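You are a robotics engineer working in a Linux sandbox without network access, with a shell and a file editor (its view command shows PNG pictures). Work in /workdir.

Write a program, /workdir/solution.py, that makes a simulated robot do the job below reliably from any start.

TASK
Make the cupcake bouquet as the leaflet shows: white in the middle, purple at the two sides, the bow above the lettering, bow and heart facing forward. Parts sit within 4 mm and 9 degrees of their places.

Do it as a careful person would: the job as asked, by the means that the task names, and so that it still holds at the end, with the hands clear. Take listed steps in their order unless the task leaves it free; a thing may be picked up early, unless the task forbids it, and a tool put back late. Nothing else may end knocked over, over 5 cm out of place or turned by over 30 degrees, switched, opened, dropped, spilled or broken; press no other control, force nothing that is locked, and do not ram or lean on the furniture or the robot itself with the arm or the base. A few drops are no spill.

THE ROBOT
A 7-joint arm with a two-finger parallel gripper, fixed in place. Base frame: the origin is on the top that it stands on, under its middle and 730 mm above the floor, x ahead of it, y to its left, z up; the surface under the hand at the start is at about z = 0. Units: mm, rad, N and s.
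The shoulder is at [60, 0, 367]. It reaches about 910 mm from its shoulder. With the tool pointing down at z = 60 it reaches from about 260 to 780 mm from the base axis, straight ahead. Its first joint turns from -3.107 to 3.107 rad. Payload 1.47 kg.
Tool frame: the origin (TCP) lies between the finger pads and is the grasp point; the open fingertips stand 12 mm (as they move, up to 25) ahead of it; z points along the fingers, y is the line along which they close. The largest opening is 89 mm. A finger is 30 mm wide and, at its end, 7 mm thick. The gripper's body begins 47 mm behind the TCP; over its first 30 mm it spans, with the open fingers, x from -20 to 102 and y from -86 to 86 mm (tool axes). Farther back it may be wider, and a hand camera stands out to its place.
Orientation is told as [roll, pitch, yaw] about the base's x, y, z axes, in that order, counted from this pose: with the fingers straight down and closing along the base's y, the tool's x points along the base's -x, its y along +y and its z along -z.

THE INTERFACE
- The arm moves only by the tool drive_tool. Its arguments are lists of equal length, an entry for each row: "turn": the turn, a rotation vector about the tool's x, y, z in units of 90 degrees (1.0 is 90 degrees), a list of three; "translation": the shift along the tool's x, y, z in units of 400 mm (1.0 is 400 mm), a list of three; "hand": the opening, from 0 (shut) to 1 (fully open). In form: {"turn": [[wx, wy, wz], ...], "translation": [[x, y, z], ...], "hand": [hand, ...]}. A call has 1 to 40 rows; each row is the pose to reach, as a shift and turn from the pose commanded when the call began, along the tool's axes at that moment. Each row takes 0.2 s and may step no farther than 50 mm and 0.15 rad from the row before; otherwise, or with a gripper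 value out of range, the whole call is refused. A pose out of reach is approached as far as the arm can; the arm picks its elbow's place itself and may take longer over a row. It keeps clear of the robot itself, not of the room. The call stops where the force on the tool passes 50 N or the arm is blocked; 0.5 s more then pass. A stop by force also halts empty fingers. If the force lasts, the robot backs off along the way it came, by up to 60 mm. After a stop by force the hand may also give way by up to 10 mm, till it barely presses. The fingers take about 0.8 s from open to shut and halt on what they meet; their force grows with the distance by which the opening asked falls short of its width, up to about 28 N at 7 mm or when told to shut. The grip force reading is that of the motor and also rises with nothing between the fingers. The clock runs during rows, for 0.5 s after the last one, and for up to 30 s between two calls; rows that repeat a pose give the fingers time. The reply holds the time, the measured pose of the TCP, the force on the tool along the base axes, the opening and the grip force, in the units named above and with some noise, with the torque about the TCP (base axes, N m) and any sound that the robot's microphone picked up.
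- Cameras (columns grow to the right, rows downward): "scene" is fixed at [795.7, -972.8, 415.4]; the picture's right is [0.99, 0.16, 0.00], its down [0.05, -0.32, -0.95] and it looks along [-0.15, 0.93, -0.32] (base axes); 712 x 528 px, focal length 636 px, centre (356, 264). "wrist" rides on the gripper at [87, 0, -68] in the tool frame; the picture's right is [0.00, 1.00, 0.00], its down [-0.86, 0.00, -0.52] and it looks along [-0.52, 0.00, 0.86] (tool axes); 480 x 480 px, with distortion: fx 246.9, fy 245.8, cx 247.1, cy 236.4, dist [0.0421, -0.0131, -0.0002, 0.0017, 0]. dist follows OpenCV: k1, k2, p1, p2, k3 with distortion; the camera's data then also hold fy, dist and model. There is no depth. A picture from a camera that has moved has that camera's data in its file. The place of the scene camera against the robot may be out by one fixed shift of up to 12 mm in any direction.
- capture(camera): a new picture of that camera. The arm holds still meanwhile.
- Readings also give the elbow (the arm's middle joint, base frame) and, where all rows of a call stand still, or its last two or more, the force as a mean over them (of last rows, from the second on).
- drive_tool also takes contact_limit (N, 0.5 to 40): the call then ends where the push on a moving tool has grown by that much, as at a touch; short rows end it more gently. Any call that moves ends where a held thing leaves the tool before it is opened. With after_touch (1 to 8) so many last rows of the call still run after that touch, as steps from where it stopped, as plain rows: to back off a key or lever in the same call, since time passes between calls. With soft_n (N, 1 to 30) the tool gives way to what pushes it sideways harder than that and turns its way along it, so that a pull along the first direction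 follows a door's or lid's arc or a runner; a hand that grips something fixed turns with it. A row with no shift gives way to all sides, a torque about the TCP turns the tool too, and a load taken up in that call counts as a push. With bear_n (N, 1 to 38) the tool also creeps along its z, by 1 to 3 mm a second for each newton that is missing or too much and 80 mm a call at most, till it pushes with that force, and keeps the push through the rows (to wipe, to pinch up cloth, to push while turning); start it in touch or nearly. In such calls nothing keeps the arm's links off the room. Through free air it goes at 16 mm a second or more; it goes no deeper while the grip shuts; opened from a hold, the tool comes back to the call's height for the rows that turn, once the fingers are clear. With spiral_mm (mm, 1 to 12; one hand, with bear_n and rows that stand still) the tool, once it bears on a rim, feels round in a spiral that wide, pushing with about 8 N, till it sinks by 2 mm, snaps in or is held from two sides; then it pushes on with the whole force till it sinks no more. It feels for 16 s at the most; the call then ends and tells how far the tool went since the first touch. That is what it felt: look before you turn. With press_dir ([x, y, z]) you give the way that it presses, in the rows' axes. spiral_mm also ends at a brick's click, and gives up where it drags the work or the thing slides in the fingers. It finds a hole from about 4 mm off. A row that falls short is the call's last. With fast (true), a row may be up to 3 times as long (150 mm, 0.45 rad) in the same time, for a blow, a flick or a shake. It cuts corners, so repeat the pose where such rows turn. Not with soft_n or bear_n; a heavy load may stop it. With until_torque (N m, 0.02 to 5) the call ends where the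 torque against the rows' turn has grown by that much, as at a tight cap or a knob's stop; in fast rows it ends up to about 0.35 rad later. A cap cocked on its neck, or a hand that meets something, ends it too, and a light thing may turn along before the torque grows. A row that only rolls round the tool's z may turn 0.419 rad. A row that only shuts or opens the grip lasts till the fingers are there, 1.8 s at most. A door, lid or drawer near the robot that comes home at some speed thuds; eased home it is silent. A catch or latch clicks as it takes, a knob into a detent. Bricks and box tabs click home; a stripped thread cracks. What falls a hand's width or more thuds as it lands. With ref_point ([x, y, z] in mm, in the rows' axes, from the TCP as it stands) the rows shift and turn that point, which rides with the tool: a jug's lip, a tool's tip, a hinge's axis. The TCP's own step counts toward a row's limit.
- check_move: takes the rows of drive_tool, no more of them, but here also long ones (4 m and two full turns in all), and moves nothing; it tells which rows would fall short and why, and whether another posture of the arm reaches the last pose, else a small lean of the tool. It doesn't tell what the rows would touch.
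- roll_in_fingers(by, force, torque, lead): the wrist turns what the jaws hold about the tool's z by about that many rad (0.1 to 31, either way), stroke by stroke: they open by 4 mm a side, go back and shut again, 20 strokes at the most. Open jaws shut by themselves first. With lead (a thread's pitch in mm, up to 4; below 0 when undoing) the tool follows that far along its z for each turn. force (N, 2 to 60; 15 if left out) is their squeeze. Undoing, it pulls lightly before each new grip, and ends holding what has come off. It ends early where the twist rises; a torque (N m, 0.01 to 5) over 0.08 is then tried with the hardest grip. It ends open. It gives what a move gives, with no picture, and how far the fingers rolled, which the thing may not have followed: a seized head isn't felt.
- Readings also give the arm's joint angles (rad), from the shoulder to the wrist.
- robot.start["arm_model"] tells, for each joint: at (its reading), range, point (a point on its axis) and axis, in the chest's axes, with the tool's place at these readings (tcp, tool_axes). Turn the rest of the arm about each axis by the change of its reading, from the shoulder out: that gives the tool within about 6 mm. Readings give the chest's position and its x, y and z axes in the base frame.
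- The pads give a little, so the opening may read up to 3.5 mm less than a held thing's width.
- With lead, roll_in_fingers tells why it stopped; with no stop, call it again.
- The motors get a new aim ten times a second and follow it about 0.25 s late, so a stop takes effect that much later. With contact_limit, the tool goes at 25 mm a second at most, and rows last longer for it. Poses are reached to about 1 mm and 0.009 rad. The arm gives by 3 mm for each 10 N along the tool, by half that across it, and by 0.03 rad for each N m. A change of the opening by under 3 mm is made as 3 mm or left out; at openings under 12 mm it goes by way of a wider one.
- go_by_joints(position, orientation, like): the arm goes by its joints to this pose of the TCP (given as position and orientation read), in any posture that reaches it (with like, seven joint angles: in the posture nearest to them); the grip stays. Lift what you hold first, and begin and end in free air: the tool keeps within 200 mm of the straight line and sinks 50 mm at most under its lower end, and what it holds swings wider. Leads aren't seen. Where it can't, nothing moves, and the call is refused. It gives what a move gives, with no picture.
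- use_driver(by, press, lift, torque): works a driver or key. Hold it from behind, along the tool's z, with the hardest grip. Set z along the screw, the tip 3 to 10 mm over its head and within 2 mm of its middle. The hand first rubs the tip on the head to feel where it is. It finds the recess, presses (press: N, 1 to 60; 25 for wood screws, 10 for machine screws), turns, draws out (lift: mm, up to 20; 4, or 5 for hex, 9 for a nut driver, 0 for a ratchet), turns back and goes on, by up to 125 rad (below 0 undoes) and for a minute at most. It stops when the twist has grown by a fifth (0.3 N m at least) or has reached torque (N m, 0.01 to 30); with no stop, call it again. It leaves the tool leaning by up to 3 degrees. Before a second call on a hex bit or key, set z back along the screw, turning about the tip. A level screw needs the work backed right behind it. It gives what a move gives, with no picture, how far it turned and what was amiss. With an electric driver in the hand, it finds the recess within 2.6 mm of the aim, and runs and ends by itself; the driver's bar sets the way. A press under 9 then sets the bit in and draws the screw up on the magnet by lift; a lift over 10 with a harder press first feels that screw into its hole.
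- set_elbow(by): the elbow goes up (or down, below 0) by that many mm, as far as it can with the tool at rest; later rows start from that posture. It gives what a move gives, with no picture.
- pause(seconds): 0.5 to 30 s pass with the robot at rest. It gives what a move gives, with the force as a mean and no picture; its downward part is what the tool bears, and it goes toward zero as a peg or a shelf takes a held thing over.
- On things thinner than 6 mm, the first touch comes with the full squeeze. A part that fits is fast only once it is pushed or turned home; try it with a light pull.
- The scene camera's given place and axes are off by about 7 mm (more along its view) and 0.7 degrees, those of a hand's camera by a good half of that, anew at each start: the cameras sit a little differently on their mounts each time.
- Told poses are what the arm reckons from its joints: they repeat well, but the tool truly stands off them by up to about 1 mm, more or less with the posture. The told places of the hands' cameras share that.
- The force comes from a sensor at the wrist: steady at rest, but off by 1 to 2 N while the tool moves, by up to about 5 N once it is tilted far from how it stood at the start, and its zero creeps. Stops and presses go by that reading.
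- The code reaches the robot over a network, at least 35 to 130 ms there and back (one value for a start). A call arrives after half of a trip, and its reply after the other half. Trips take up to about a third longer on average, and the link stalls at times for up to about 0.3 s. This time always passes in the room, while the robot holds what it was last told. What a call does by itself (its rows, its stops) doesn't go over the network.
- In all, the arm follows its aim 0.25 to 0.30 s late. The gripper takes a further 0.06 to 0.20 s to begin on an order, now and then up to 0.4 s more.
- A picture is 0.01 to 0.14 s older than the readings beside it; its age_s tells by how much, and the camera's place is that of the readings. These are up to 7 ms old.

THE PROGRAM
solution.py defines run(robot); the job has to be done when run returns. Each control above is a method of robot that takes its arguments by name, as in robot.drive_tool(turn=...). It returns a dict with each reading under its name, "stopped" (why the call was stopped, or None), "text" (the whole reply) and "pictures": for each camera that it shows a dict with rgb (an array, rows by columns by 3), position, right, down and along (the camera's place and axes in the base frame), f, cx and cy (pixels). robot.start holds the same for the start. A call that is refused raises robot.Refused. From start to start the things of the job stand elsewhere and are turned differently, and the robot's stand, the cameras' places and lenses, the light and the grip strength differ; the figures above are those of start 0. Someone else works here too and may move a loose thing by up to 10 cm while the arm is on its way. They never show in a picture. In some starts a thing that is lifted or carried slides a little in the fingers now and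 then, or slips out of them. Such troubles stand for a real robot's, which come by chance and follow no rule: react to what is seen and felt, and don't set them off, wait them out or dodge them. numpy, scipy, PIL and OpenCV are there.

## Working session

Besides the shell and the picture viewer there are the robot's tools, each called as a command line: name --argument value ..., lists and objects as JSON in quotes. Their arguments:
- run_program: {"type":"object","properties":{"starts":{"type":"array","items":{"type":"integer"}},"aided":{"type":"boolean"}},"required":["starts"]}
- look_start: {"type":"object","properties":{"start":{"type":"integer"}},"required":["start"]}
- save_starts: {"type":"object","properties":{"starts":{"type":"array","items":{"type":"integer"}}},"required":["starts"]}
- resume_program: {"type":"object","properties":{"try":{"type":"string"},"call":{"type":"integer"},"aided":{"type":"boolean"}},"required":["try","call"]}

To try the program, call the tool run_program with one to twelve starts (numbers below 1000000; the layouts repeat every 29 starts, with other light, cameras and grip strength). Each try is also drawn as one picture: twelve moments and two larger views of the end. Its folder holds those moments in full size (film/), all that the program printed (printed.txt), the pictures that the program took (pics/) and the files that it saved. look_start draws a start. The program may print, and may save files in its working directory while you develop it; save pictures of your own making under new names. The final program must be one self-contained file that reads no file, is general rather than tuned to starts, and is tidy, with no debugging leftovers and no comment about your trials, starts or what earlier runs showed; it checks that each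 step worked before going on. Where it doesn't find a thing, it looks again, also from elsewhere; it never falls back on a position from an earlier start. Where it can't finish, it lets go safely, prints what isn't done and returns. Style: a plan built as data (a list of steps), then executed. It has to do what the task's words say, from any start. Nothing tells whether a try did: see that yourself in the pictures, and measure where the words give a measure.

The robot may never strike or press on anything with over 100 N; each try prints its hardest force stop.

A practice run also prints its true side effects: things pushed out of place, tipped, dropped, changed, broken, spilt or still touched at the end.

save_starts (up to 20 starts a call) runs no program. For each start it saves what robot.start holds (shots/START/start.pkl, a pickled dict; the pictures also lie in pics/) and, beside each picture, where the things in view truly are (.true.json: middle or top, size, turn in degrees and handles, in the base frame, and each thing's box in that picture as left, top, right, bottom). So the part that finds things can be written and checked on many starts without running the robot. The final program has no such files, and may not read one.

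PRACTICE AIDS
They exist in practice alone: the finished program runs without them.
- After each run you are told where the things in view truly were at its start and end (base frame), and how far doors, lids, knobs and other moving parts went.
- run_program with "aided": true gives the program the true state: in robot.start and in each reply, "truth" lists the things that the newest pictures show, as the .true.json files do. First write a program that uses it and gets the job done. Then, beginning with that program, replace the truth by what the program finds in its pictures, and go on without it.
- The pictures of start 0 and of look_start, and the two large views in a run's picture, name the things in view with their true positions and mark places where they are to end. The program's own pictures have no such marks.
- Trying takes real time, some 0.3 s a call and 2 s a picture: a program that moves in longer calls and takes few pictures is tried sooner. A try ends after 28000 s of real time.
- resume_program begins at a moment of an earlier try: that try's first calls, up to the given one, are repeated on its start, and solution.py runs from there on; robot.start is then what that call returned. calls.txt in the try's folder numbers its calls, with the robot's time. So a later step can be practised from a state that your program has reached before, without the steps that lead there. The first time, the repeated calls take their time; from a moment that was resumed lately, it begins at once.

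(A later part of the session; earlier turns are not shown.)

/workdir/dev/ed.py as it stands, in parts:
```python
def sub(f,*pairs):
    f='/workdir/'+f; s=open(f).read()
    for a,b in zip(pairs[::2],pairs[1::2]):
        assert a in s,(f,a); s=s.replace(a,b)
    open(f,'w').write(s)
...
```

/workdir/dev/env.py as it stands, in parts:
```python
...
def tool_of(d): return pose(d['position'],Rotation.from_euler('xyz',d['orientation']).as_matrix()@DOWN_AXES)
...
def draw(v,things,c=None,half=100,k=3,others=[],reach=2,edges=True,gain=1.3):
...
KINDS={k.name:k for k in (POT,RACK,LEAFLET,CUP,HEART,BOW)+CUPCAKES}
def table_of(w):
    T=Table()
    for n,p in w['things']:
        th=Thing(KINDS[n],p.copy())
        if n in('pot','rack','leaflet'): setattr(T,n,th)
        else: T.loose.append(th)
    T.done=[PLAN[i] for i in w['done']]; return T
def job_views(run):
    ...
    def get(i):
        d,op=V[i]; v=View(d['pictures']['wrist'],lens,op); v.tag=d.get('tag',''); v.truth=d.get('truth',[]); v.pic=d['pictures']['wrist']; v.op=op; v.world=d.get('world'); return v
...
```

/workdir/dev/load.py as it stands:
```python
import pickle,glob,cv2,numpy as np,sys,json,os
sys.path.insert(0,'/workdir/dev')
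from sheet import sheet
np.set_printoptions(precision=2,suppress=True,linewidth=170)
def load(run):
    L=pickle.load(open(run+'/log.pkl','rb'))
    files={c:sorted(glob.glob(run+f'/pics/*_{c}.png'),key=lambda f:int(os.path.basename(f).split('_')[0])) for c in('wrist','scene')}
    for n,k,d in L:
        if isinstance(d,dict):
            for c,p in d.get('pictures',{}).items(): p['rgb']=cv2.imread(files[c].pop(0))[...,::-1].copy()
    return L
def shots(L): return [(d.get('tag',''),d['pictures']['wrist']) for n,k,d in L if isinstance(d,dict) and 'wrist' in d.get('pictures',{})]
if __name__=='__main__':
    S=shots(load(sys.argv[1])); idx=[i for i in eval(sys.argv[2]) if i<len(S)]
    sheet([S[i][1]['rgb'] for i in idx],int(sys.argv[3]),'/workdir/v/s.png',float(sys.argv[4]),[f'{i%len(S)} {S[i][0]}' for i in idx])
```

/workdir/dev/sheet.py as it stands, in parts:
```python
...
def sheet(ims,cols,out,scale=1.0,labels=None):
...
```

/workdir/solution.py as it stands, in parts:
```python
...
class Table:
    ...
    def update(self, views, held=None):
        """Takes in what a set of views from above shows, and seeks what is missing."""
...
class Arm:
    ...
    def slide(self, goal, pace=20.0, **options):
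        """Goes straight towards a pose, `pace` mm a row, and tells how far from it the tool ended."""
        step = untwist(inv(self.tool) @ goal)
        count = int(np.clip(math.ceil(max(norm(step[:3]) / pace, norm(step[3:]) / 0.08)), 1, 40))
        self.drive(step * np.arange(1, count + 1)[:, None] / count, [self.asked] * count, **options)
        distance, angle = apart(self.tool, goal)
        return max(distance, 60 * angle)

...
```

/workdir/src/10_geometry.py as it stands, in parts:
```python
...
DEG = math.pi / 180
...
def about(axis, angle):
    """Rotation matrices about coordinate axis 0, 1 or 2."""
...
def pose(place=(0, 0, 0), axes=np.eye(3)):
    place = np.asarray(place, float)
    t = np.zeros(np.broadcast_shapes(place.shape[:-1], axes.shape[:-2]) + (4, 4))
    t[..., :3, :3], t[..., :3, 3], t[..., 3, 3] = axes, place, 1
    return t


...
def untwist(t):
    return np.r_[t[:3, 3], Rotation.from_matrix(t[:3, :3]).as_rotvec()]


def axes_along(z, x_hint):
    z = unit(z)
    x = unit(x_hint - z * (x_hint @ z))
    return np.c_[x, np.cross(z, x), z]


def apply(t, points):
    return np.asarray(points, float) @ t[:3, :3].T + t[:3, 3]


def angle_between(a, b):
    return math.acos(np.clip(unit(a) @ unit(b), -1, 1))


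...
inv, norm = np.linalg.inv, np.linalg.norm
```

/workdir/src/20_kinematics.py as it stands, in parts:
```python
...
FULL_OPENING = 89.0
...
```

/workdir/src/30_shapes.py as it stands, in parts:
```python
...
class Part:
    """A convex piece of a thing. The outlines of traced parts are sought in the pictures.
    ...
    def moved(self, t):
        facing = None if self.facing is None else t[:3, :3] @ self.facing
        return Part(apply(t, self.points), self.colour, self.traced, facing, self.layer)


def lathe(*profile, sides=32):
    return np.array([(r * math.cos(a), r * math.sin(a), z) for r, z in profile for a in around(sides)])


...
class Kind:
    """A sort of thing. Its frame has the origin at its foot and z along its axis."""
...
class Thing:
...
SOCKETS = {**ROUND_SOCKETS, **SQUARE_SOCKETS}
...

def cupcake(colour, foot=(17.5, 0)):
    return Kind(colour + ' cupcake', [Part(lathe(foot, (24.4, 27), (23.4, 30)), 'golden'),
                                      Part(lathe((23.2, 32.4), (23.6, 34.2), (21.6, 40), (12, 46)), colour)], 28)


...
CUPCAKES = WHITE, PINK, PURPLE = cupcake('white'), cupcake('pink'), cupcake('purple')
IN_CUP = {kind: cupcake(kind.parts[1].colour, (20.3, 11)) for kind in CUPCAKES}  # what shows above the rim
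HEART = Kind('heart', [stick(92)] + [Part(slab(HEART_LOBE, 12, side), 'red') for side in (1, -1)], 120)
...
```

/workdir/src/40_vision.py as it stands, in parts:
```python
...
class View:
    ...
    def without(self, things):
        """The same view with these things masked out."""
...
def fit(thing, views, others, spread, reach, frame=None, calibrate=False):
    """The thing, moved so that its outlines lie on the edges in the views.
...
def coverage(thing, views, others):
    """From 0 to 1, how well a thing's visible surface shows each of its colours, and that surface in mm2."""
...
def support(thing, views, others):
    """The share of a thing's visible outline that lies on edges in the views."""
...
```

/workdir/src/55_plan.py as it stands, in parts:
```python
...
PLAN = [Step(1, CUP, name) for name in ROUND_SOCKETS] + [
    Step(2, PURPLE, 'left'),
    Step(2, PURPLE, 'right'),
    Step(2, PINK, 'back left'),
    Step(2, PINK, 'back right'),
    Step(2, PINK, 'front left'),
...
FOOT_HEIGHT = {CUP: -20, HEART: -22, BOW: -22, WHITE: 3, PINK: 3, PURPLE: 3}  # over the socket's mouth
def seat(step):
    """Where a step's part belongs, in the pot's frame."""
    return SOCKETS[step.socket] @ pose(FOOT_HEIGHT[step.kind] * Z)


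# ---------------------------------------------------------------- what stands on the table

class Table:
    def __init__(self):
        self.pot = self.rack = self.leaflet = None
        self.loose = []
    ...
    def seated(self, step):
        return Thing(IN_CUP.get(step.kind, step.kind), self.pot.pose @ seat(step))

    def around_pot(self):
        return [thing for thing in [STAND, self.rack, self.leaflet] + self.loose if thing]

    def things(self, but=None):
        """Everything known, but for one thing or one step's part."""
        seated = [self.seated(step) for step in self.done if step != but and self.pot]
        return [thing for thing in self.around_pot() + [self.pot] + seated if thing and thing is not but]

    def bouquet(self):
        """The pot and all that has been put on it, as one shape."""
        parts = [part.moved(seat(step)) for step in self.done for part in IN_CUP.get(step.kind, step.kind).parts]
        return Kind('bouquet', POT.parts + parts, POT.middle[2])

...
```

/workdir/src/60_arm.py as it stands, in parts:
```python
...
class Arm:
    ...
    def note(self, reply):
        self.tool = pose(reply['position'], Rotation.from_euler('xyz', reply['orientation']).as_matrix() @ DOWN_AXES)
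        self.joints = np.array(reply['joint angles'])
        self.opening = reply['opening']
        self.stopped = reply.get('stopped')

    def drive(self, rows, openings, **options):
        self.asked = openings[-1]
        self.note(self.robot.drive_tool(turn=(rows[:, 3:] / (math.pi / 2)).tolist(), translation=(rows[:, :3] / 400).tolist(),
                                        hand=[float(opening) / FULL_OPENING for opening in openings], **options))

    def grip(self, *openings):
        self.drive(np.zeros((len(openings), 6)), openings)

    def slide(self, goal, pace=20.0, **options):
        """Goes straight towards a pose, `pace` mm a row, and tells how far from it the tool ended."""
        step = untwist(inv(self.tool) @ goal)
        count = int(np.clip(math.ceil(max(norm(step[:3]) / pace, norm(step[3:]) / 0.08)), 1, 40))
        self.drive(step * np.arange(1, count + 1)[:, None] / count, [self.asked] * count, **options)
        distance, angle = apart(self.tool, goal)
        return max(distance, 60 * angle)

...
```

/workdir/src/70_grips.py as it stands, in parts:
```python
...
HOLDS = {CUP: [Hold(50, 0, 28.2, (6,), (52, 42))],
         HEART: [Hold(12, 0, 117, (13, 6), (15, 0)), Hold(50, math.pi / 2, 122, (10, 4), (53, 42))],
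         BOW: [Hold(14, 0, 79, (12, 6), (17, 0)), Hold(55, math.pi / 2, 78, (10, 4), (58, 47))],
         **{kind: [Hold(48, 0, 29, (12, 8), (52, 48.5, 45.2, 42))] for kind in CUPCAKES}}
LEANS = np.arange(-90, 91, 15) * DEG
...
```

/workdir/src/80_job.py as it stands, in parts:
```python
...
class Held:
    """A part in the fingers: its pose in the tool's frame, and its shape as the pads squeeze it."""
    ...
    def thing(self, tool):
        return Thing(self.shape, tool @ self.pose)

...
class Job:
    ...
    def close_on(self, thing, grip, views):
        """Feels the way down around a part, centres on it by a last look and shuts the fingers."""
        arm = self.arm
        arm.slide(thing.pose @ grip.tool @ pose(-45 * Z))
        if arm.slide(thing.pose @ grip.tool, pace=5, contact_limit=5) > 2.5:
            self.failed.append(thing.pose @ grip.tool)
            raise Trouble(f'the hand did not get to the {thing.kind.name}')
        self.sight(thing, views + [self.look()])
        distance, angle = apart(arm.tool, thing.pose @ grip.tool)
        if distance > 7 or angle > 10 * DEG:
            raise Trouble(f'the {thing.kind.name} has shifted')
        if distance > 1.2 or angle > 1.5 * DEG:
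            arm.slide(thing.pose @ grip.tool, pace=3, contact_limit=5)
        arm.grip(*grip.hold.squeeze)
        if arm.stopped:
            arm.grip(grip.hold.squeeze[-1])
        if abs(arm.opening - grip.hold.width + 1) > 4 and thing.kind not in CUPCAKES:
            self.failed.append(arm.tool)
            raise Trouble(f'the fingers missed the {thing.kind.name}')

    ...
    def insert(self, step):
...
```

```bash
cd /workdir; cat > dev/p1.py <<'EOF'
from env import *
for r in sys.argv[1:]:
    G=job_views(r)
    for i,tag in G.all.items():
        if not('insert/measure_held' in tag or 'inspect_pot' in tag or tag.endswith('attempt')) or 'sweep' in tag: continue
        v=G(i); T=table_of(v.world)
        if len(T.done)<7: continue
        if v.world['held']: K=KINDS[v.world['held'][0]]; v=v.without([Held(K,HOLDS[K][0],v.world['held'][1],v.op).thing(v.tool)])
        B=Thing(T.bouquet(),T.pot.pose); o=T.around_pot()
        f=fit(B,[v],o,(1.5,1.5,.5,.002,.002,.012),5)
        g=fit(T.pot,[v],T.things(but=T.pot),(1.5,1.5,.5,.002,.002,.012),5)
        sh=Thing(B.kind,pose((12,5,0))@B.pose); sh=fit(sh,[v],o,(1.5,1.5,.5,.002,.002,.012),5)
        print(i,tag.split('/')[-2][:6],len(T.done),f"sup {support(f,[v],o):.2f} cov {coverage(f,[v],o)[0]:.2f}",(untwist(inv(B.pose)@f.pose)[[0,1,5]]/(1,1,DEG)).round(1),(untwist(inv(B.pose)@g.pose)[[0,1,5]]/(1,1,DEG)).round(1),f"| shifted {support(sh,[v],o):.2f} {coverage(sh,[v],o)[0]:.2f} {norm(sh.middle-B.middle):.0f}")
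EOF
python3 dev/p1.py runs/017_start20 | awk 'NR%2==1' | head -40
```

```text
169 execut 7 sup 0.84 cov 0.97 [-0.3  0.2  0. ] [-0.   0.3  0.1] | shifted 0.09 0.66 13
183 insert 7 sup 0.78 cov 0.97 [-0.1  0.1  0. ] [ 0.1 -0.  -0.2] | shifted 0.11 0.68 13
233 insert 8 sup 0.80 cov 0.91 [ 0.5  0.8 -0.1] [-0.3  0.4  0. ] | shifted 0.14 0.80 11
240 execut 9 sup 0.65 cov 0.88 [ 1.   0.9 -0. ] [ 0.2  0.6 -0. ] | shifted 0.11 0.73 11
274 insert 9 sup 0.63 cov 0.81 [ 0.3 -0.   0.1] [ 0.5 -0.   0.1] | shifted 0.09 0.50 12
293 insert 10 sup 0.50 cov 0.81 [-0.1  0.7 -0.3] [-0.1 -0.1  0. ] | shifted 0.09 0.55 12
300 execut 11 sup 0.39 cov 0.77 [0.1 1.5 0.4] [0.1 0.2 0. ] | shifted 0.10 0.53 12
338 insert 11 sup 0.41 cov 0.82 [0.5 0.4 0.2] [0.9 0.3 0. ] | shifted 0.13 0.57 13
343 inspec 11 sup 0.64 cov 0.80 [ 0.2 -0.4 -0.1] [ 0.4  0.1 -0.1] | shifted 0.05 0.41 12
347 inspec 11 sup 0.44 cov 0.77 [-0.   0.7  0.3] [ 0.2  0.2 -0.1] | shifted 0.04 0.34 13
351 inspec 11 sup 0.45 cov 0.79 [ 0.1  0.4 -0. ] [0.1 0.2 0. ] | shifted 0.06 0.55 13
355 inspec 11 sup 0.65 cov 0.81 [-0.  -0.1 -0.1] [ 0.1  0.3 -0.2] | shifted 0.04 0.41 12
359 insert 11 sup 0.51 cov 0.85 [ 0.2 -0.1 -0. ] [0.  0.  0.1] | shifted 0.07 0.59 12
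365 insert 11 sup 0.49 cov 0.84 [ 0.5 -0.4  0.1] [ 0.3 -0.2  0.2] | shifted 0.07 0.57 13
373 insert 11 sup 0.47 cov 0.81 [-0.   0.   0.4] [0.3 0.1 0. ] | shifted 0.07 0.54 12
438 insert 12 sup 0.49 cov 0.81 [-0.3 -0.2 -0. ] [-0.1 -0.5 -0. ] | shifted 0.05 0.48 13
445 execut 13 sup 0.49 cov 0.81 [-0.7 -0.   0.2] [-0.3 -0.4 -0. ] | shifted 0.05 0.46 12
460 inspec 13 sup 0.42 cov 0.75 [-0.7  0.4  0.5] [-0.1 -0.2  0.1] | shifted 0.05 0.30 13
464 inspec 13 sup 0.36 cov 0.73 [ 0.3 -0.4  0. ] [-0.2 -0.4  0. ] | shifted 0.05 0.51 13
468 inspec 13 sup 0.53 cov 0.78 [-0.1 -1.1 -0.2] [-0.1 -0.6 -0.1] | shifted 0.04 0.34 13
472 inspec 13 sup 0.41 cov 0.75 [-0.8  0.4  0.4] [-0.5 -0.2  0. ] | shifted 0.04 0.28 14
476 inspec 13 sup 0.37 cov 0.73 [ 0.3 -0.3  0.1] [-0.2 -0.2  0.1] | shifted 0.04 0.51 13
482 inspec 13 sup 0.44 cov 0.76 [-0.4  0.7  0.5] [ 0.2 -0.2  0.3] | shifted 0.04 0.29 14
486 inspec 13 sup 0.37 cov 0.73 [ 0.5 -0.1  0. ] [-0.1 -0.1 -0. ] | shifted 0.04 0.50 13
490 inspec 13 sup 0.53 cov 0.77 [ 0.  -0.8 -0.2] [ 0.  -0.4 -0.1] | shifted 0.04 0.33 13
494 inspec 13 sup 0.39 cov 0.75 [-0.4  0.4  0.3] [-0.1 -0.1  0. ] | shifted 0.04 0.27 14
498 inspec 13 sup 0.37 cov 0.73 [ 0.5 -0.2  0.1] [-0.  -0.2  0. ] | shifted 0.04 0.51 13
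```

```bash
cd /workdir; python3 - <<'EOF'
import sys; sys.path.insert(0,'dev')
from env import *
G=job_views('runs/017_start20'); ims=[]; ids=[460,462,464,445]
for i in ids:
    v=G(i); T=table_of(v.world)
    ims.append(draw(v,[Thing(T.bouquet(),T.pot.pose)],c=T.pot.middle+Z*40,half=170,k=2.1,edges=False,gain=1.1))
sheet(ims,2,'v/s.png',1,[str(i) for i in ids])
for t in G(445).truth:
    if 'cake' in t['name']: 
        s=min([s for s in T.done if s.kind in CUPCAKES],key=lambda s:norm(T.seated(s).middle-t['centre'])); print(t['name'],s.socket,apply(inv(T.seated(s).pose),t['centre']).round(1),t['tilt'])
EOF
```

```text
white rose cupcake middle [ 0.1  0.2 24.2] 0
purple rose cupcake right [-0.2 -3.2 24.6] 25
pink rose cupcake back left [ 0.4 -4.  24.7] 26
pink rose cupcake front right [ 0.6 -2.8 24.5] 25
purple rose cupcake left [-0.5 -2.6 24.2] 26
pink rose cupcake right [-103.5 -292.2   48.7] 0
pink rose cupcake back right [-0.2 -3.7 24.6] 25
```

View /workdir/v/s.png

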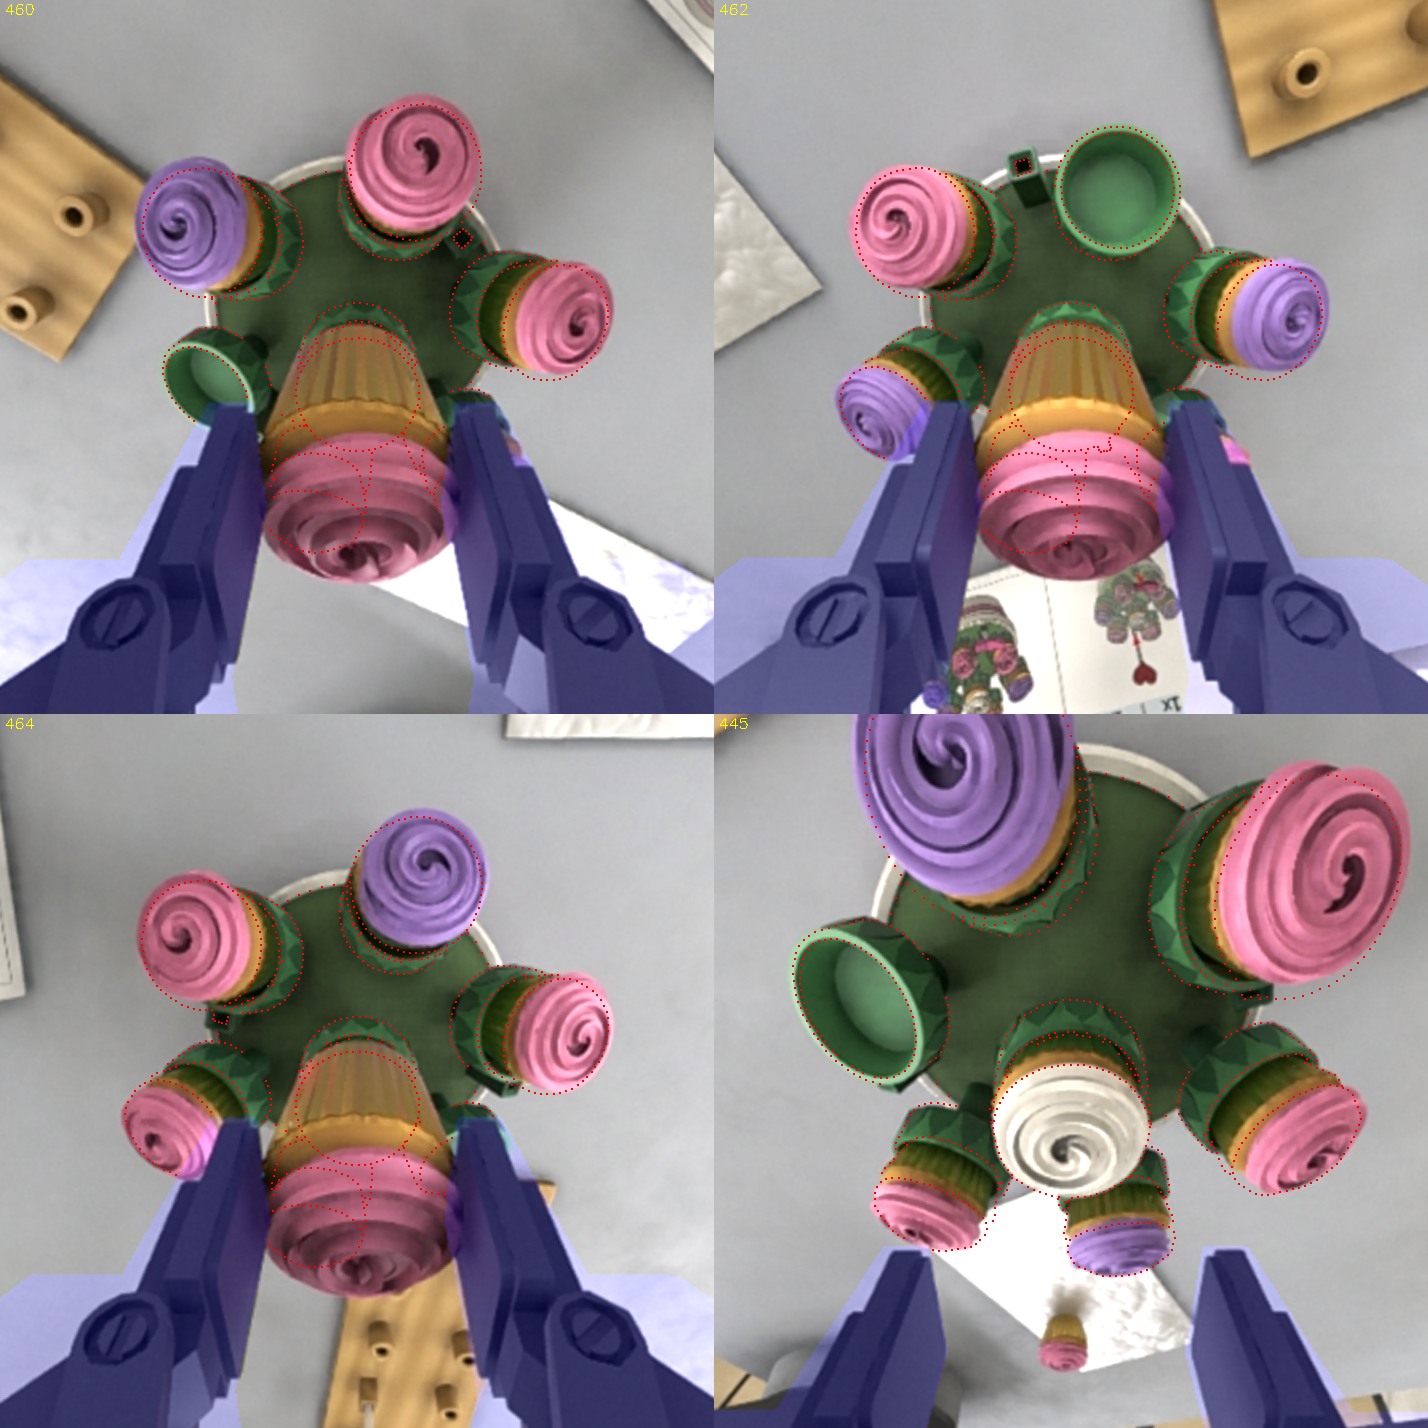

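```bash
cd /workdir; cat > dev/s1.py <<'EOF'
from env import *
# truth of parts in their seat frames around each release
CZ={'stem cup':18.5,'heart':68,'bow':46.5}
for run in sorted(glob.glob('runs/'+sys.argv[1]+'*')):
    L=pickle.load(open(run+'/log.pkl','rb')); print(run); W=None
    for i,(n,k,d) in enumerate(L):
        if not isinstance(d,dict): continue
        W=d.get('world',W)
        if d.get('tag','').endswith('insert/release/grip') and not L[i-1][2]['tag'].endswith('release/grip') and sys.argv[2] in W['held'][0]:
            T=table_of(W); name,hp=W['held']; c=Z*CZ.get(name,24); est=apply(tool_of(L[i-1][2])@hp,c)
            s=min([s for s in PLAN if s.kind.name==name],key=lambda s:norm(apply(T.seated(s).pose,c)-est)); P=T.seated(s).pose
            line=f"{i} {s.socket:11} est {(apply(inv(P),est)-c).round(1)} {'STOP' if L[i-1][2]['stopped'] else ''} y·out {abs(tool_of(d)[:3,1]@P[:3,1]):.1f}"
            for j in (i-2,i-1,i,i+1):
                tr=[t for t in L[j][2].get('truth',[]) if ('cake' in t['name'])==('cake' in name) and norm(apply(P,c)-t['centre'])<20]
                line+=' |'+(f" {(apply(inv(P),tr[0]['centre'])-c).round(1)} t{tr[0]['tilt']}" if tr else '')
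            print(line)
EOF
python3 dev/s1.py 017 cake;  python3 dev/s1.py 017_start20 'stem'
```

```text
runs/017_start11
233 left        est [-0.9  0.3  0.8]  y·out 0.3 | [-0.1 -0.  18.9] t18 | [-0.7 -0.3  2.6] t19 | [ 0.  -2.2  0.2] t25 | [ 0.  -2.2  0.2] t25
256 right       est [-0.1 -0.7  0.4]  y·out 0.7 | [ 2.7  3.  18.7] t21 | [2.  1.1 2.1] t21 | [-0.1 -3.4  0.8] t25 | [-0.1 -3.4  0.8] t25
278 back left   est [ 0.4  0.6 -0.3]  y·out 0.7 | [ 0.5 -0.1 16.6] t24 | [-1.2  0.   0.2] t24 | [-0.7 -2.1  0. ] t25 | [-0.7 -2.1  0. ] t25
319 back right  est [ 0.6  0.  -0.1]  y·out 0.7 | [ 1.5 -1.5 18.4] t25 | [ 2.1 -2.4  1.3] t26 | [ 0.2 -2.3  0.2] t25 | [ 0.2 -2.3  0.2] t25
343 front left  est [0.1 0.2 0.1]  y·out 0.5 | | [-6.2 10.5 12.2] t35 | |
runs/017_start20
186 left        est [0.7 0.1 0.1]  y·out 0.5 | [-0.8  2.  17.2] t21 | [-1.4  1.4  1.1] t21 | [-1.1 -2.2  0.5] t26 | [-1.1 -2.2  0.5] t26
238 right       est [ 0.2 -0.5  0. ]  y·out 1.0 | | [ 3.  -1.3  2.4] t24 | [ 0.2 -3.3  1.2] t25 | [ 0.2 -3.3  1.2] t25
277 back left   est [ 0.   0.7 -1.1]  y·out 0.3 | [-0.1  1.6 19.6] t28 | [-0.9  2.   0.8] t24 | [-1.1 -3.7  1.1] t26 | [-1.1 -3.7  1.1] t26
298 back right  est [ 0.3 -0.4  1.2]  y·out 0.7 | | [ 2.5 -2.8  5.2] t21 | [-0.3 -4.   1.3] t25 | [-0.3 -4.   1.3] t25
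376 front right est [-1.7 -2.9 -1.7]  y·out 0.9 | | [5.  1.1 3.2] t20 | [ 0.6 -2.8  0.5] t25 | [ 0.6 -2.8  0.5] t25
443 middle      est [-0.5  0.7  0.6]  y·out 0.3 | | [-0.2  3.1  3.2] t0 | [0.1 0.2 0.2] t0 | [0.1 0.2 0.2] t0
runs/017_start20
49 right       est [ 0.3 -1.9  0.5]  y·out 0.5 | | [ 0.6 -0.2  2. ] t24 | [ 0.6 -0.6  1.1] t22 | [ 0.6 -0.6  1.1] t22
68 back right  est [ 0.2 -0.9  1.2]  y·out 1.0 | | [-0.1 -0.4  0.9] t24 | [-0.3 -1.7  1.5] t22 | [-0.3 -1.7  1.5] t22
87 back left   est [-0.2 -0.9  1.2]  y·out 0.9 | | [-0.9  0.1  0.6] t24 | [-1.3 -0.8  1. ] t22 | [-1.3 -0.8  1. ] t22
106 left        est [-0.  -0.5  1.2]  y·out 0.5 | | [-0.6  0.6  0.4] t24 | [-0.6  0.6  0.4] t22 | [-0.6  0.6  0.4] t22
124 front left  est [ 1.2  0.5 -0.1]  y·out 1.0 | | [-0.4  0.6  0.5] t24 | [-0.4  0.6  0.5] t22 | [-0.4  0.6  0.5] t22
148 front right est [1.1 0.3 0.7]  y·out 1.0 | | [ 0.4 -0.3  1. ] t25 | [0.8 0.5 0.6] t22 | [0.8 0.5 0.6] t22
167 middle      est [0.7 0.3 0.6]  y·out 0.5 | | [ 0.6 -0.1  1.2] t1 | [ 0.6 -0.1  1.2] t0 | [ 0.6 -0.1  1.2] t0
```

```bash
cd /workdir; ls start0/pics; cat start0/pics/000_scene.json | head -c 1500; ls shots | head -3; python3 -c "
import json
d=json.load(open(sorted(__import__('glob').glob('shots/0/pics/*scene*true*'))[0])); print(type(d), d.keys() if isinstance(d,dict) else '');
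for t in (d if isinstance(d,list) else d['things'])[:3]: print(t)"
```

```text
000_scene.json
000_scene.png
000_wrist.json
000_wrist.png
{"position": [795.7, -972.8, 415.4], "right": [0.9869, 0.1614, 0.0], "down": [0.0521, -0.3185, -0.9465], "along": [-0.1528, 0.9341, -0.3227], "f": 635.7, "cx": 356.0, "cy": 264.0, "age_s": 0.12}0
1
10
<class 'dict'> dict_keys(['time_s', 'things'])
{'name': 'bouquet pot', 'centre': [533.0, -34.0, 59.0], 'size': [162.0, 168.0, 118.0], 'yaw': -42.0, 'tilt': 0, 'foot_top_z': [0.0, 118.0], 'box': [242, 234, 343, 317]}
{'name': 'green stem cup', 'centre': [156.0, 225.0, 27.0], 'size': [50.0, 50.0, 37.0], 'yaw': -65.0, 'tilt': 0, 'foot_top_z': [8.0, 45.0], 'box': [136, 222, 162, 243]}
{'name': 'green stem cup', 'centre': [195.0, 69.0, 19.0], 'size': [50.0, 50.0, 37.0], 'yaw': 160.0, 'tilt': 0, 'foot_top_z': [0.0, 37.0], 'box': [116, 249, 145, 272]}
```

```bash
cd /workdir; cat > dev/s2.py <<'EOF'
from env import *
# final truth of all parts in the true pot frame
CZ={'stem cup':18.5,'heart':68,'bow':46.5}
for run in sorted(glob.glob('runs/'+sys.argv[1]+'*')):
    L=pickle.load(open(run+'/log.pkl','rb')); print(run); got={}
    for i,(n,k,d) in enumerate(L):
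        if not isinstance(d,dict): continue
        if 'world' in d: T=table_of(d['world'])
        pots=[t for t in d.get('truth',[]) if 'pot' in t['name']]
        if not pots or i<40: continue
        P=pose(np.r_[pots[0]['centre'][:2],0],T.pot.pose[:3,:3])@pose((0,3.25,0))
        for s in T.done:
            S=P@seat(s); c=Z*CZ.get(s.kind.name,24)
            for t in d['truth']:
                if ('cake' in t['name'])==('cake' in s.kind.name) and norm(apply(S,c)-t['centre'])<12: got[s]=f"{(apply(inv(S),t['centre'])-c).round(1)} t{t['tilt']} {t['foot_top_z']}"
    print(untwist(inv(P)@T.pot.pose).round(3))
    for name in SOCKETS: print(f'{name:12}',*[got[s] for s in PLAN if s.socket==name and s in got])
EOF
python3 dev/s2.py 017
```

```text
runs/017_start11
[-0.71 -0.13  0.12 -0.    0.    0.  ]
right        [-0.9 -0.6  0.8] t26 [67.0, 131.0] [-0.3 -2.7  0.6] t26 [89.0, 160.0]
back right   [ 0.1 -0.5  0.6] t25 [69.0, 129.0] [ 0.5 -2.7  0.5] t25 [88.0, 160.0]
back left    [ 0.6 -0.   0.4] t25 [70.0, 128.0] [ 1.  -2.1  0.1] t25 [88.0, 161.0]
left         [ 1.  -0.7  0.8] t26 [67.0, 131.0] [ 0.2 -2.8  0.6] t26 [90.0, 159.0]
front left   [ 0.3 -0.8  1. ] t22 [68.0, 129.0]
front right  [-0.6 -0.5  0.9] t22 [72.0, 126.0]
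middle       [-0.2  0.   1. ] t0 [98.0, 135.0]
back        
front       
runs/017_start20
[-0.32 -0.11  0.26  0.    0.   -0.  ]
right        [ 0.1 -0.1  0.6] t25 [69.0, 129.0] [-0.3 -2.8  0.7] t25 [91.0, 157.0]
back right   [-0.1 -1.1  0.9] t25 [69.0, 129.0] [ 0.  -3.3  0.8] t25 [88.0, 160.0]
back left    [-0.4 -0.7  0.6] t26 [71.0, 127.0] [ 0.7 -4.   1. ] t26 [89.0, 159.0]
left         [ 0.2 -0.9  0.9] t26 [72.0, 127.0] [-0.4 -2.8  0.5] t26 [87.0, 161.0]
front left   [-0.5 -0.2  0.7] t22 [69.0, 129.0]
front right  [0.1 0.2 0.6] t25 [69.0, 129.0] [ 0.3 -2.6  0.7] t25 [88.0, 160.0]
middle       [-0.   0.4  1. ] t0 [98.0, 135.0] [0.  0.5 0.5] t0 [121.0, 169.0]
back        
front       
```

```bash
cd /workdir; cat dev/ed.py; python3 - <<'EOF'
import sys; sys.path.insert(0,'dev')
from ed import *
sub('src/70_grips.py',"(52, 48.5, 45.2, 42)","(52, 43.3)")
sub('src/60_arm.py',"""        self.opening = reply['opening']
""","""        self.opening, self.grip_force = reply['opening'], reply['grip_force']
""")
sub('src/60_arm.py','''    def grip(self, *openings):
        self.drive(np.zeros((len(openings), 6)), openings)
''','''    def grip(self, opening):
        self.drive(np.zeros((1, 6)), opening)

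    def await_steady_grip(self):
        """Waits until the fingers, which may chatter on a soft part, have come to rest."""
        readings = []
        for _ in range(20):
            readings.append((self.opening, self.grip_force))
            if len(readings) > 2 and (np.ptp(readings[-3:], axis=0) < (0.6, 1.5)).all():
                return
            self.note(self.robot.pause(seconds=0.6))
''')
sub('src/60_arm.py','''    def drive(self, rows, openings, **options):
        self.asked = openings[-1]
''','''    def drive(self, rows, opening, **options):
        self.asked = opening
''')
sub('src/60_arm.py',"hand=[float(opening) / FULL_OPENING for opening in openings]","hand=[float(opening) / FULL_OPENING] * len(rows)")
sub('src/60_arm.py',"[self.asked] * count,","self.asked,")
sub('src/80_job.py','''        arm.grip(*grip.hold.squeeze)
        if arm.stopped:
            arm.grip(grip.hold.squeeze[-1])
''','''        for opening in grip.hold.squeeze:
            arm.grip(opening)
        arm.await_steady_grip()
''')
sub('src/30_shapes.py','''def cupcake(colour, foot=(17.5, 0)):
    return Kind(colour + ' cupcake', [Part(lathe(foot, (24.4, 27), (23.4, 30)), 'golden'),
                                      Part(lathe((23.2, 32.4), (23.6, 34.2), (21.6, 40), (12, 46)), colour)], 28)
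''','''def cupcake(colour):
    return Kind(colour + ' cupcake', [Part(lathe((17.5, 0), (24.4, 27), (23.4, 30)), 'golden'),
                                      Part(lathe((23.2, 32.4), (23.6, 34.2), (21.6, 40), (12, 46)), colour)], 28)


def in_cup(kind):
    """What shows of a cupcake above the rim of a cup, whose colour its foil case mirrors."""
    case, cake = lathe((20.3, 11), (23.9, 25)), lathe((23.9, 25), (24.4, 27), (23.4, 30))
    return Kind(kind.name, [Part(case), Part(cake, 'golden'), kind.parts[1]], 28)
''')
sub('src/30_shapes.py',"IN_CUP = {kind: cupcake(kind.parts[1].colour, (20.3, 11)) for kind in CUPCAKES}  # what shows above the rim","IN_CUP = {kind: in_cup(kind) for kind in CUPCAKES}")
sub('src/55_plan.py','''    return SOCKETS[step.socket] @ pose(FOOT_HEIGHT[step.kind] * Z)
''','''    return SOCKETS[step.socket] @ pose(FOOT_HEIGHT[step.kind] * Z)


def at_rest(step):
    """Where it comes to rest: in a leaning cup, a cupcake settles against the lower wall."""
    sags = step.kind in CUPCAKES and step.socket != 'middle'
    return seat(step) @ pose((0, -2.2, 0.5), about(0, 1.5 * DEG)) if sags else seat(step)
''')
sub('src/55_plan.py',"self.pot.pose @ seat(step))","self.pot.pose @ at_rest(step))")
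sub('src/55_plan.py',"part.moved(seat(step))","part.moved(at_rest(step))")
EOF
python3 dev/p1.py runs/017_start20 | awk 'NR%4==1' | head -40
```

```text
def sub(f,*pairs):
    f='/workdir/'+f; s=open(f).read()
    for a,b in zip(pairs[::2],pairs[1::2]):
        assert a in s,(f,a); s=s.replace(a,b)
    open(f,'w').write(s)
def between(f,a,b,new):
    f='/workdir/'+f; s=open(f).read(); i=s.index(a); j=s.index(b,i) if b else len(s); open(f,'w').write(s[:i]+new+s[j:])
169 execut 7 sup 0.84 cov 0.97 [-0.3  0.2  0. ] [-0.   0.3  0.1] | shifted 0.09 0.66 13
233 insert 8 sup 0.78 cov 0.95 [ 0.6  0.8 -0.1] [-0.3  0.4  0. ] | shifted 0.10 0.77 11
274 insert 9 sup 0.67 cov 0.91 [ 0.3 -0.1 -0. ] [ 0.5 -0.   0.1] | shifted 0.09 0.54 13
300 execut 11 sup 0.53 cov 0.85 [0.4 0.4 0.8] [0.1 0.2 0. ] | shifted 0.09 0.49 13
343 inspec 11 sup 0.74 cov 0.91 [ 0.1 -0.4 -0.1] [ 0.4  0.1 -0.1] | shifted 0.05 0.36 12
351 inspec 11 sup 0.64 cov 0.89 [ 0.2  0.5 -0.2] [0.1 0.3 0. ] | shifted 0.07 0.55 12
359 insert 11 sup 0.56 cov 0.91 [ 0.2 -0.2 -0.1] [0.  0.  0.1] | shifted 0.04 0.58 13
373 insert 11 sup 0.50 cov 0.89 [ 0.4 -0.1  0. ] [0.3 0.1 0. ] | shifted 0.05 0.53 13
445 execut 13 sup 0.56 cov 0.89 [-0.7 -0.3  0.1] [-0.3 -0.4 -0. ] | shifted 0.08 0.49 14
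464 inspec 13 sup 0.55 cov 0.86 [ 0.3 -0.3 -0.1] [-0.2 -0.4  0. ] | shifted 0.06 0.53 12
472 inspec 13 sup 0.56 cov 0.88 [-0.9  0.2  0.4] [-0.5 -0.2  0. ] | shifted 0.04 0.33 14
482 inspec 13 sup 0.55 cov 0.88 [-0.4  0.   0.4] [ 0.2 -0.2  0.3] | shifted 0.04 0.33 14
490 inspec 13 sup 0.66 cov 0.90 [-0.3 -0.9  0. ] [ 0.  -0.4 -0.1] | shifted 0.05 0.31 12
498 inspec 13 sup 0.56 cov 0.87 [ 0.5 -0.1 -0. ] [ 0.  -0.2  0. ] | shifted 0.06 0.53 12
```

```bash
cd /workdir; cat > dev/s3.py <<'EOF'
from env import *
# every insertion stroke: estimated and true place of the part in its seat frame before and after
CZ={'stem cup':18.5,'heart':68,'bow':46.5}
for run in sorted(glob.glob('runs/'+sys.argv[1]+'*')):
    L=pickle.load(open(run+'/log.pkl','rb')); print(run); W=None
    for i,(n,k,d) in enumerate(L):
        if not isinstance(d,dict): continue
        W=d.get('world',W)
        if 'insert' in d.get('tag','') and 'contact_limit' in k and 'put_down' not in d['tag'] and 'swing' not in d['tag'] and sys.argv[2] in W['held'][0] and (len(sys.argv)<4 or i in eval(sys.argv[3])):
            T=table_of(W); name,hp=W['held']; c=Z*CZ.get(name,24); est=apply(tool_of(d)@hp,c)
            s=min([s for s in PLAN if s.kind.name==name],key=lambda s:norm(apply(T.seated(s).pose,c)-est)); P=T.pot.pose@seat(s)
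            R=tool_of(d)[:3,:3]; F=pose(P[:3,3],axes_along(P[:3,2],R[:,0]))
            line=f"{i} {s.socket:11}"
            for j in (i-1,i):
                e=tool_of(L[j][2])@hp
                tr=[t for t in L[j][2].get('truth',[]) if ('cake' in t['name'])==('cake' in name) and norm(apply(e,c)-t['centre'])<15]
                line+=f" | est {(apply(inv(F)@e,c)-c).round(1)} t{angle_between(e[:3,2],Z)/DEG:.0f}"+(f" true {(apply(inv(F),tr[0]['centre'])-c).round(1)} t{tr[0]['tilt']}" if tr else '')
            print(line,'STOP' if d['stopped'] else '',(np.array(d['force'])@F[:3,:3]).round(0))
EOF
python3 dev/s3.py 017_start11 stem
```

```text
runs/017_start11
49 right       | est [ 0.1 -0.3 23.9] t24 true [ 1.4 -0.2 24.3] t24 | est [-0.8 -0.6 18.6] t24 true [ 1.1 -0.8 19.1] t24 STOP [-1.  0.  1.]
53 right       | est [ 1.6 -0.9 24.2] t24 true [ 4.1 -1.3 25.2] t24 | est [-0.1 -0.3 19. ] t24 true [ 2.2 -0.3 19.7] t24 STOP [-1. -0.  1.]
57 right       | est [ 0.7  1.7 24.6] t24 true [ 2.5  1.6 25.5] t24 | est [-1.7  0.9 17.4] t24 true [ 0.5  1.  18.5] t24 STOP [-1. -0.  0.]
61 right       | est [-2.7  0.9 23.7] t24 true [-0.7  0.3 24.5] t24 | est [-2.7  0.3  0.4] t24 true [-0.1 -0.2  1.6] t23  [-3. -2.  1.]
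79 back right  | est [-0.3  0.3 23.5] t24 true [ 0.2  0.3 24.3] t24 | est [-1.1  0.1  0.1] t24 true [-1.2 -0.1  0.2] t24  [-1.  0.  2.]
99 back left   | est [ 0.2  0.6 25. ] t24 true [ 1.7  0.4 25.6] t24 | est [-0.5  0.  17.4] t24 true [ 1.2 -0.1 18.1] t24 STOP [-1.  0.  1.]
103 back left   | est [ 0.5 -1.8 23.8] t24 true [ 2.7 -2.2 24.7] t24 | est [ 0.2 -1.9 19.1] t24 true [ 2.9 -1.7 20.1] t24 STOP [-0.  0.  1.]
107 back left   | est [ 1.1  0.2 25.1] t24 true [ 3.8 -0.2 26.3] t24 | est [ 2.1  0.6 18.7] t24 true [ 5.1  0.4 19.8] t24 STOP [-1.  0.  1.]
111 back left   | est [-0.6  2.2 25.9] t24 true [ 2.1  1.8 27.4] t24 | est [-0.1  2.  18.5] t24 true [ 2.2  2.  19.7] t24 STOP [-0.  0.  1.]
115 back left   | est [-1.5 -0.4 24.2] t24 true [ 1.2 -0.6 24.8] t24 | est [-3.   0.5 -0.3] t24 true [-0.3  0.5  1.1] t24  [-0.  0. -0.]
134 left        | est [-1.6  0.1 23.3] t24 true [-0.1 -0.1 23.3] t24 | est [-1.  -0.4  0.1] t24 true [-0.2 -0.6  0.1] t24  [-2. -0.  1.]
159 front left  | est [ 0.3 -0.3 24.8] t25 true [ 0.1  0.3 24.5] t24 | est [0.5 0.  0.6] t24 true [ 0.  -0.2  0.5] t24  [ 3. -0.  3.]
183 front right | est [-1.1  0.2 24. ] t24 true [ 1.3 -0.5 24.2] t25 | est [-2.3 -0.1  0.7] t24 true [-0.7 -0.5  0.9] t24  [-1. -1.  1.]
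208 middle      | est [ 0.4 -0.2 24.1] t0 true [-0.3  0.6 23.9] t1 | est [0.9 0.3 0.4] t0 true [-0.3  0.6  0.9] t1  [0. 1. 2.]
```

```bash
cd /workdir; cat > dev/mky.py <<'EOF'
from env import *
L=pickle.load(open('runs/017_start11/log.pkl','rb'))
H=tool_of(L[61][2]); W=L[59][2]['world']; T=table_of(W); ax=(T.pot.pose@seat(PLAN[0]))[:3,2]
open('solution.py','w').write(''.join(open(f).read() for f in sorted(glob.glob('src/*.py')))+f'''
np.set_printoptions(precision=1,suppress=True,linewidth=170)
H=np.array({H.tolist()}); ax=np.array({ax.tolist()})
def run(robot):
    out=open('dev.txt','w',buffering=1); arm=Arm(robot); last={{}}; n0=arm.note
    def note(r): last.update(r); n0(r)
    arm.note=note; arm.asked=42
    F=axes_along(ax,H[:3,0])
    def st(): return f"{{(arm.tool-H)[:3,3]@F}}{{'!' if arm.stopped else ''}}"
    def depth(): return (arm.tool-H)[:3,3]@ax
    for mode in ('again','slow','bear'):
      for off in ((1.5,-1),(2.5,0),(0,2.5),(-2.2,-1.2),(0,-3.2),(3.5,0)):
        arm.slide(pose(ax*(26-depth()))@arm.tool,pace=10)
        home=pose(F@np.r_[off,0])@H
        arm.slide(pose(ax*24)@home,pace=10); line=f'{{mode}} {{off}} '+st()
        if mode=='again':
            for i in range(4):
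                arm.slide(pose(-ax*depth())@arm.tool if i else home,pace=1.8,contact_limit=8,soft_n=1.8); line+=' '+st()
                if depth()<3: break
        if mode=='slow':
            arm.slide(pose(ax*14)@home,pace=0.4,contact_limit=8,soft_n=1.5); line+=' '+st()
        if mode=='bear':
            arm.slide(pose(ax*14)@home,pace=1.8,contact_limit=4); line+=' '+st()
            if depth()>16:
                arm.drive(np.zeros((12,6)),42,bear_n=5,soft_n=1.2,press_dir=(-ax@arm.tool[:3,:3]).tolist()); line+=' '+st()+str(np.array(last['force'])@F)
        print(line,[t['centre'] for t in last['truth'] if 'pot' in t['name']],file=out)
''')
EOF
python3 dev/mky.py
```

```text
(no output)
```

resume_program --try "017_start11" --call 61 --aided true

```text
start 11: the program ran to its end; ended at 219 s after 64 calls; force stops 0; side effects: cb cup2 is still touched; picture: runs/027_start11/film.png
truly, at the start (base frame, mm): bouquet pot middle [442.0, -74.0, 59.0], turned -135.0 degrees; green stem cup middle [726.0, 307.0, 15.0], turned 149.0 degrees; green stem cup middle [475.0, 322.0, 19.0], turned 139.0 degrees; green stem cup middle [721.0, 113.0, 29.0], turned -133.0 degrees; green stem cup middle [396.0, 229.0, 19.0], turned -72.0 degrees; green stem cup middle [265.0, 89.0, 19.0], turned -51.0 degrees; green stem cup middle [638.0, -21.0, 20.0], turned 138.0 degrees; green stem cup middle [645.0, 111.0, 24.0], turned 20.0 degrees; white rose cupcake middle [175.0, -172.0, 28.0], turned 148.0 degrees; purple rose cupcake middle [230.0, -316.0, 26.0], turned -115.0 degrees; pink rose cupcake middle [211.0, -112.0, 28.0], turned -118.0 degrees; pink rose cupcake middle [101.0, -291.0, 28.0], turned -71.0 degrees; purple rose cupcake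 middle [292.0, -127.0, 28.0], turned -23.0 degrees; pink rose cupcake middle [138.0, -232.0, 28.0], turned 23.0 degrees; pink rose cupcake middle [417.0, -243.0, 24.0], turned -7.0 degrees; pink bow pick middle [769.0, 164.0, 55.0], turned -133.0 degrees
truly, at the end (base frame, mm): bouquet pot middle [443.0, -74.0, 59.0], turned -134.0 degrees; green stem cup middle [726.0, 307.0, 15.0], turned 149.0 degrees; green stem cup middle [395.0, -128.0, 113.0], turned 83.0 degrees; green stem cup middle [721.0, 113.0, 29.0], turned -133.0 degrees; green stem cup middle [396.0, 229.0, 19.0], turned -72.0 degrees; green stem cup middle [265.0, 89.0, 19.0], turned -51.0 degrees; green stem cup middle [638.0, -21.0, 20.0], turned 138.0 degrees; green stem cup middle [645.0, 111.0, 24.0], turned 20.0 degrees; white rose cupcake middle [175.0, -172.0, 28.0], turned 148.0 degrees; purple rose cupcake middle [230.0, -316.0, 26.0], turned -115.0 degrees; pink rose cupcake middle [211.0, -112.0, 28.0], turned -118.0 degrees; pink rose cupcake middle [101.0, -291.0, 28.0], turned -71.0 degrees; purple rose cupcake middle [292.0, -127.0, 28.0], turned -23.0 degrees; pink rose cupcake middle [138.0, -232.0, 28.0], turned 23.0 degrees; pink rose cupcake middle [417.0, -243.0, 24.0], turned -7.0 degrees; pink bow pick middle [769.0, 164.0, 55.0], turned -133.0 degrees
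```

```bash
cd /workdir; cat runs/027*/dev.txt
```

```text
again (1.5, -1) [ 1.9 -0.5 23.6] [ 0.1 -0.7 -0.3] [[442.0, -74.0, 59.0]]
again (2.5, 0) [ 2.8 -0.3 24. ] [ 0.6 -0.  -0.2] [[443.0, -75.0, 59.0]]
again (0, 2.5) [ 0.   3.2 23.6] [-0.3  0.2 -0.4] [[443.0, -74.0, 59.0]]
again (-2.2, -1.2) [-2.7 -0.4 23.4] [-0.3 -1.   0.2] [[442.0, -74.0, 59.0]]
again (0, -3.2) [ 0.8 -3.5 24.5] [ 1.  -2.7 18.4]! [ 0.9 -2.5 18.1]! [ 0.8 -2.2 17.8]! [ 1.1 -2.2 17.7]! [[443.0, -74.0, 59.0]]
again (3.5, 0) [ 3.7  0.8 24.6] [ 4.  -0.3 19.5]! [ 4.  -0.3 19.5]! [ 4.2 -0.5 19.5]! [ 4.1 -0.3 19.5]! [[443.0, -74.0, 59.0]]
slow (1.5, -1) [ 1.7 -0.8 24.7] [ 0.3 -0.5 14.8] [[443.0, -74.0, 59.0]]
slow (2.5, 0) [ 1.8  1.  24.1] [ 1.3  0.2 16.6] [[443.0, -74.0, 59.0]]
slow (0, 2.5) [-0.3  2.5 23.7] [ 0.1  1.5 16.8] [[443.0, -74.0, 59.0]]
slow (-2.2, -1.2) [-1.9 -1.4 25. ] [-0.7 -0.4 16. ] [[443.0, -74.0, 59.0]]
slow (0, -3.2) [ 0.3 -3.3 23.9] [-0.1 -1.6 16.8] [[443.0, -74.0, 59.0]]
slow (3.5, 0) [ 4.   0.4 23.8] [ 2.3  0.9 17.5] [[443.0, -74.0, 59.0]]
bear (1.5, -1) [ 1.6 -0.5 24.1] [ 0.3 -0.6 15.4]! [[443.0, -74.0, 59.0]]
bear (2.5, 0) [ 3.  -0.3 24.1] [ 1.1 -0.3 16.4]! [-0.2  0.6  5.7][-0.6 -0.5  1. ] [[443.0, -74.0, 59.0]]
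bear (0, 2.5) [ 0.7  2.5 23.2] [ 0.1  0.9 15.6]! [[443.0, -74.0, 59.0]]
bear (-2.2, -1.2) [-1.9 -1.4 24. ] [-1.2 -0.7 16.9]! [-0.3  0.   6. ][-0.6 -0.7  0.3] [[443.0, -74.0, 59.0]]
bear (0, -3.2) [ 0.8 -2.2 24.1] [ 0.5 -3.1 18.1]! [ 0.1 -1.1 14.2][0.4 1.  1.1] [[443.0, -74.0, 59.0]]
bear (3.5, 0) [ 4.1  0.3 24.2] [ 2.7 -0.2 18.5]! [ 0.7 -0.5 15. ][-1.9 -0.1  0.7] [[443.0, -74.0, 59.0]]
```

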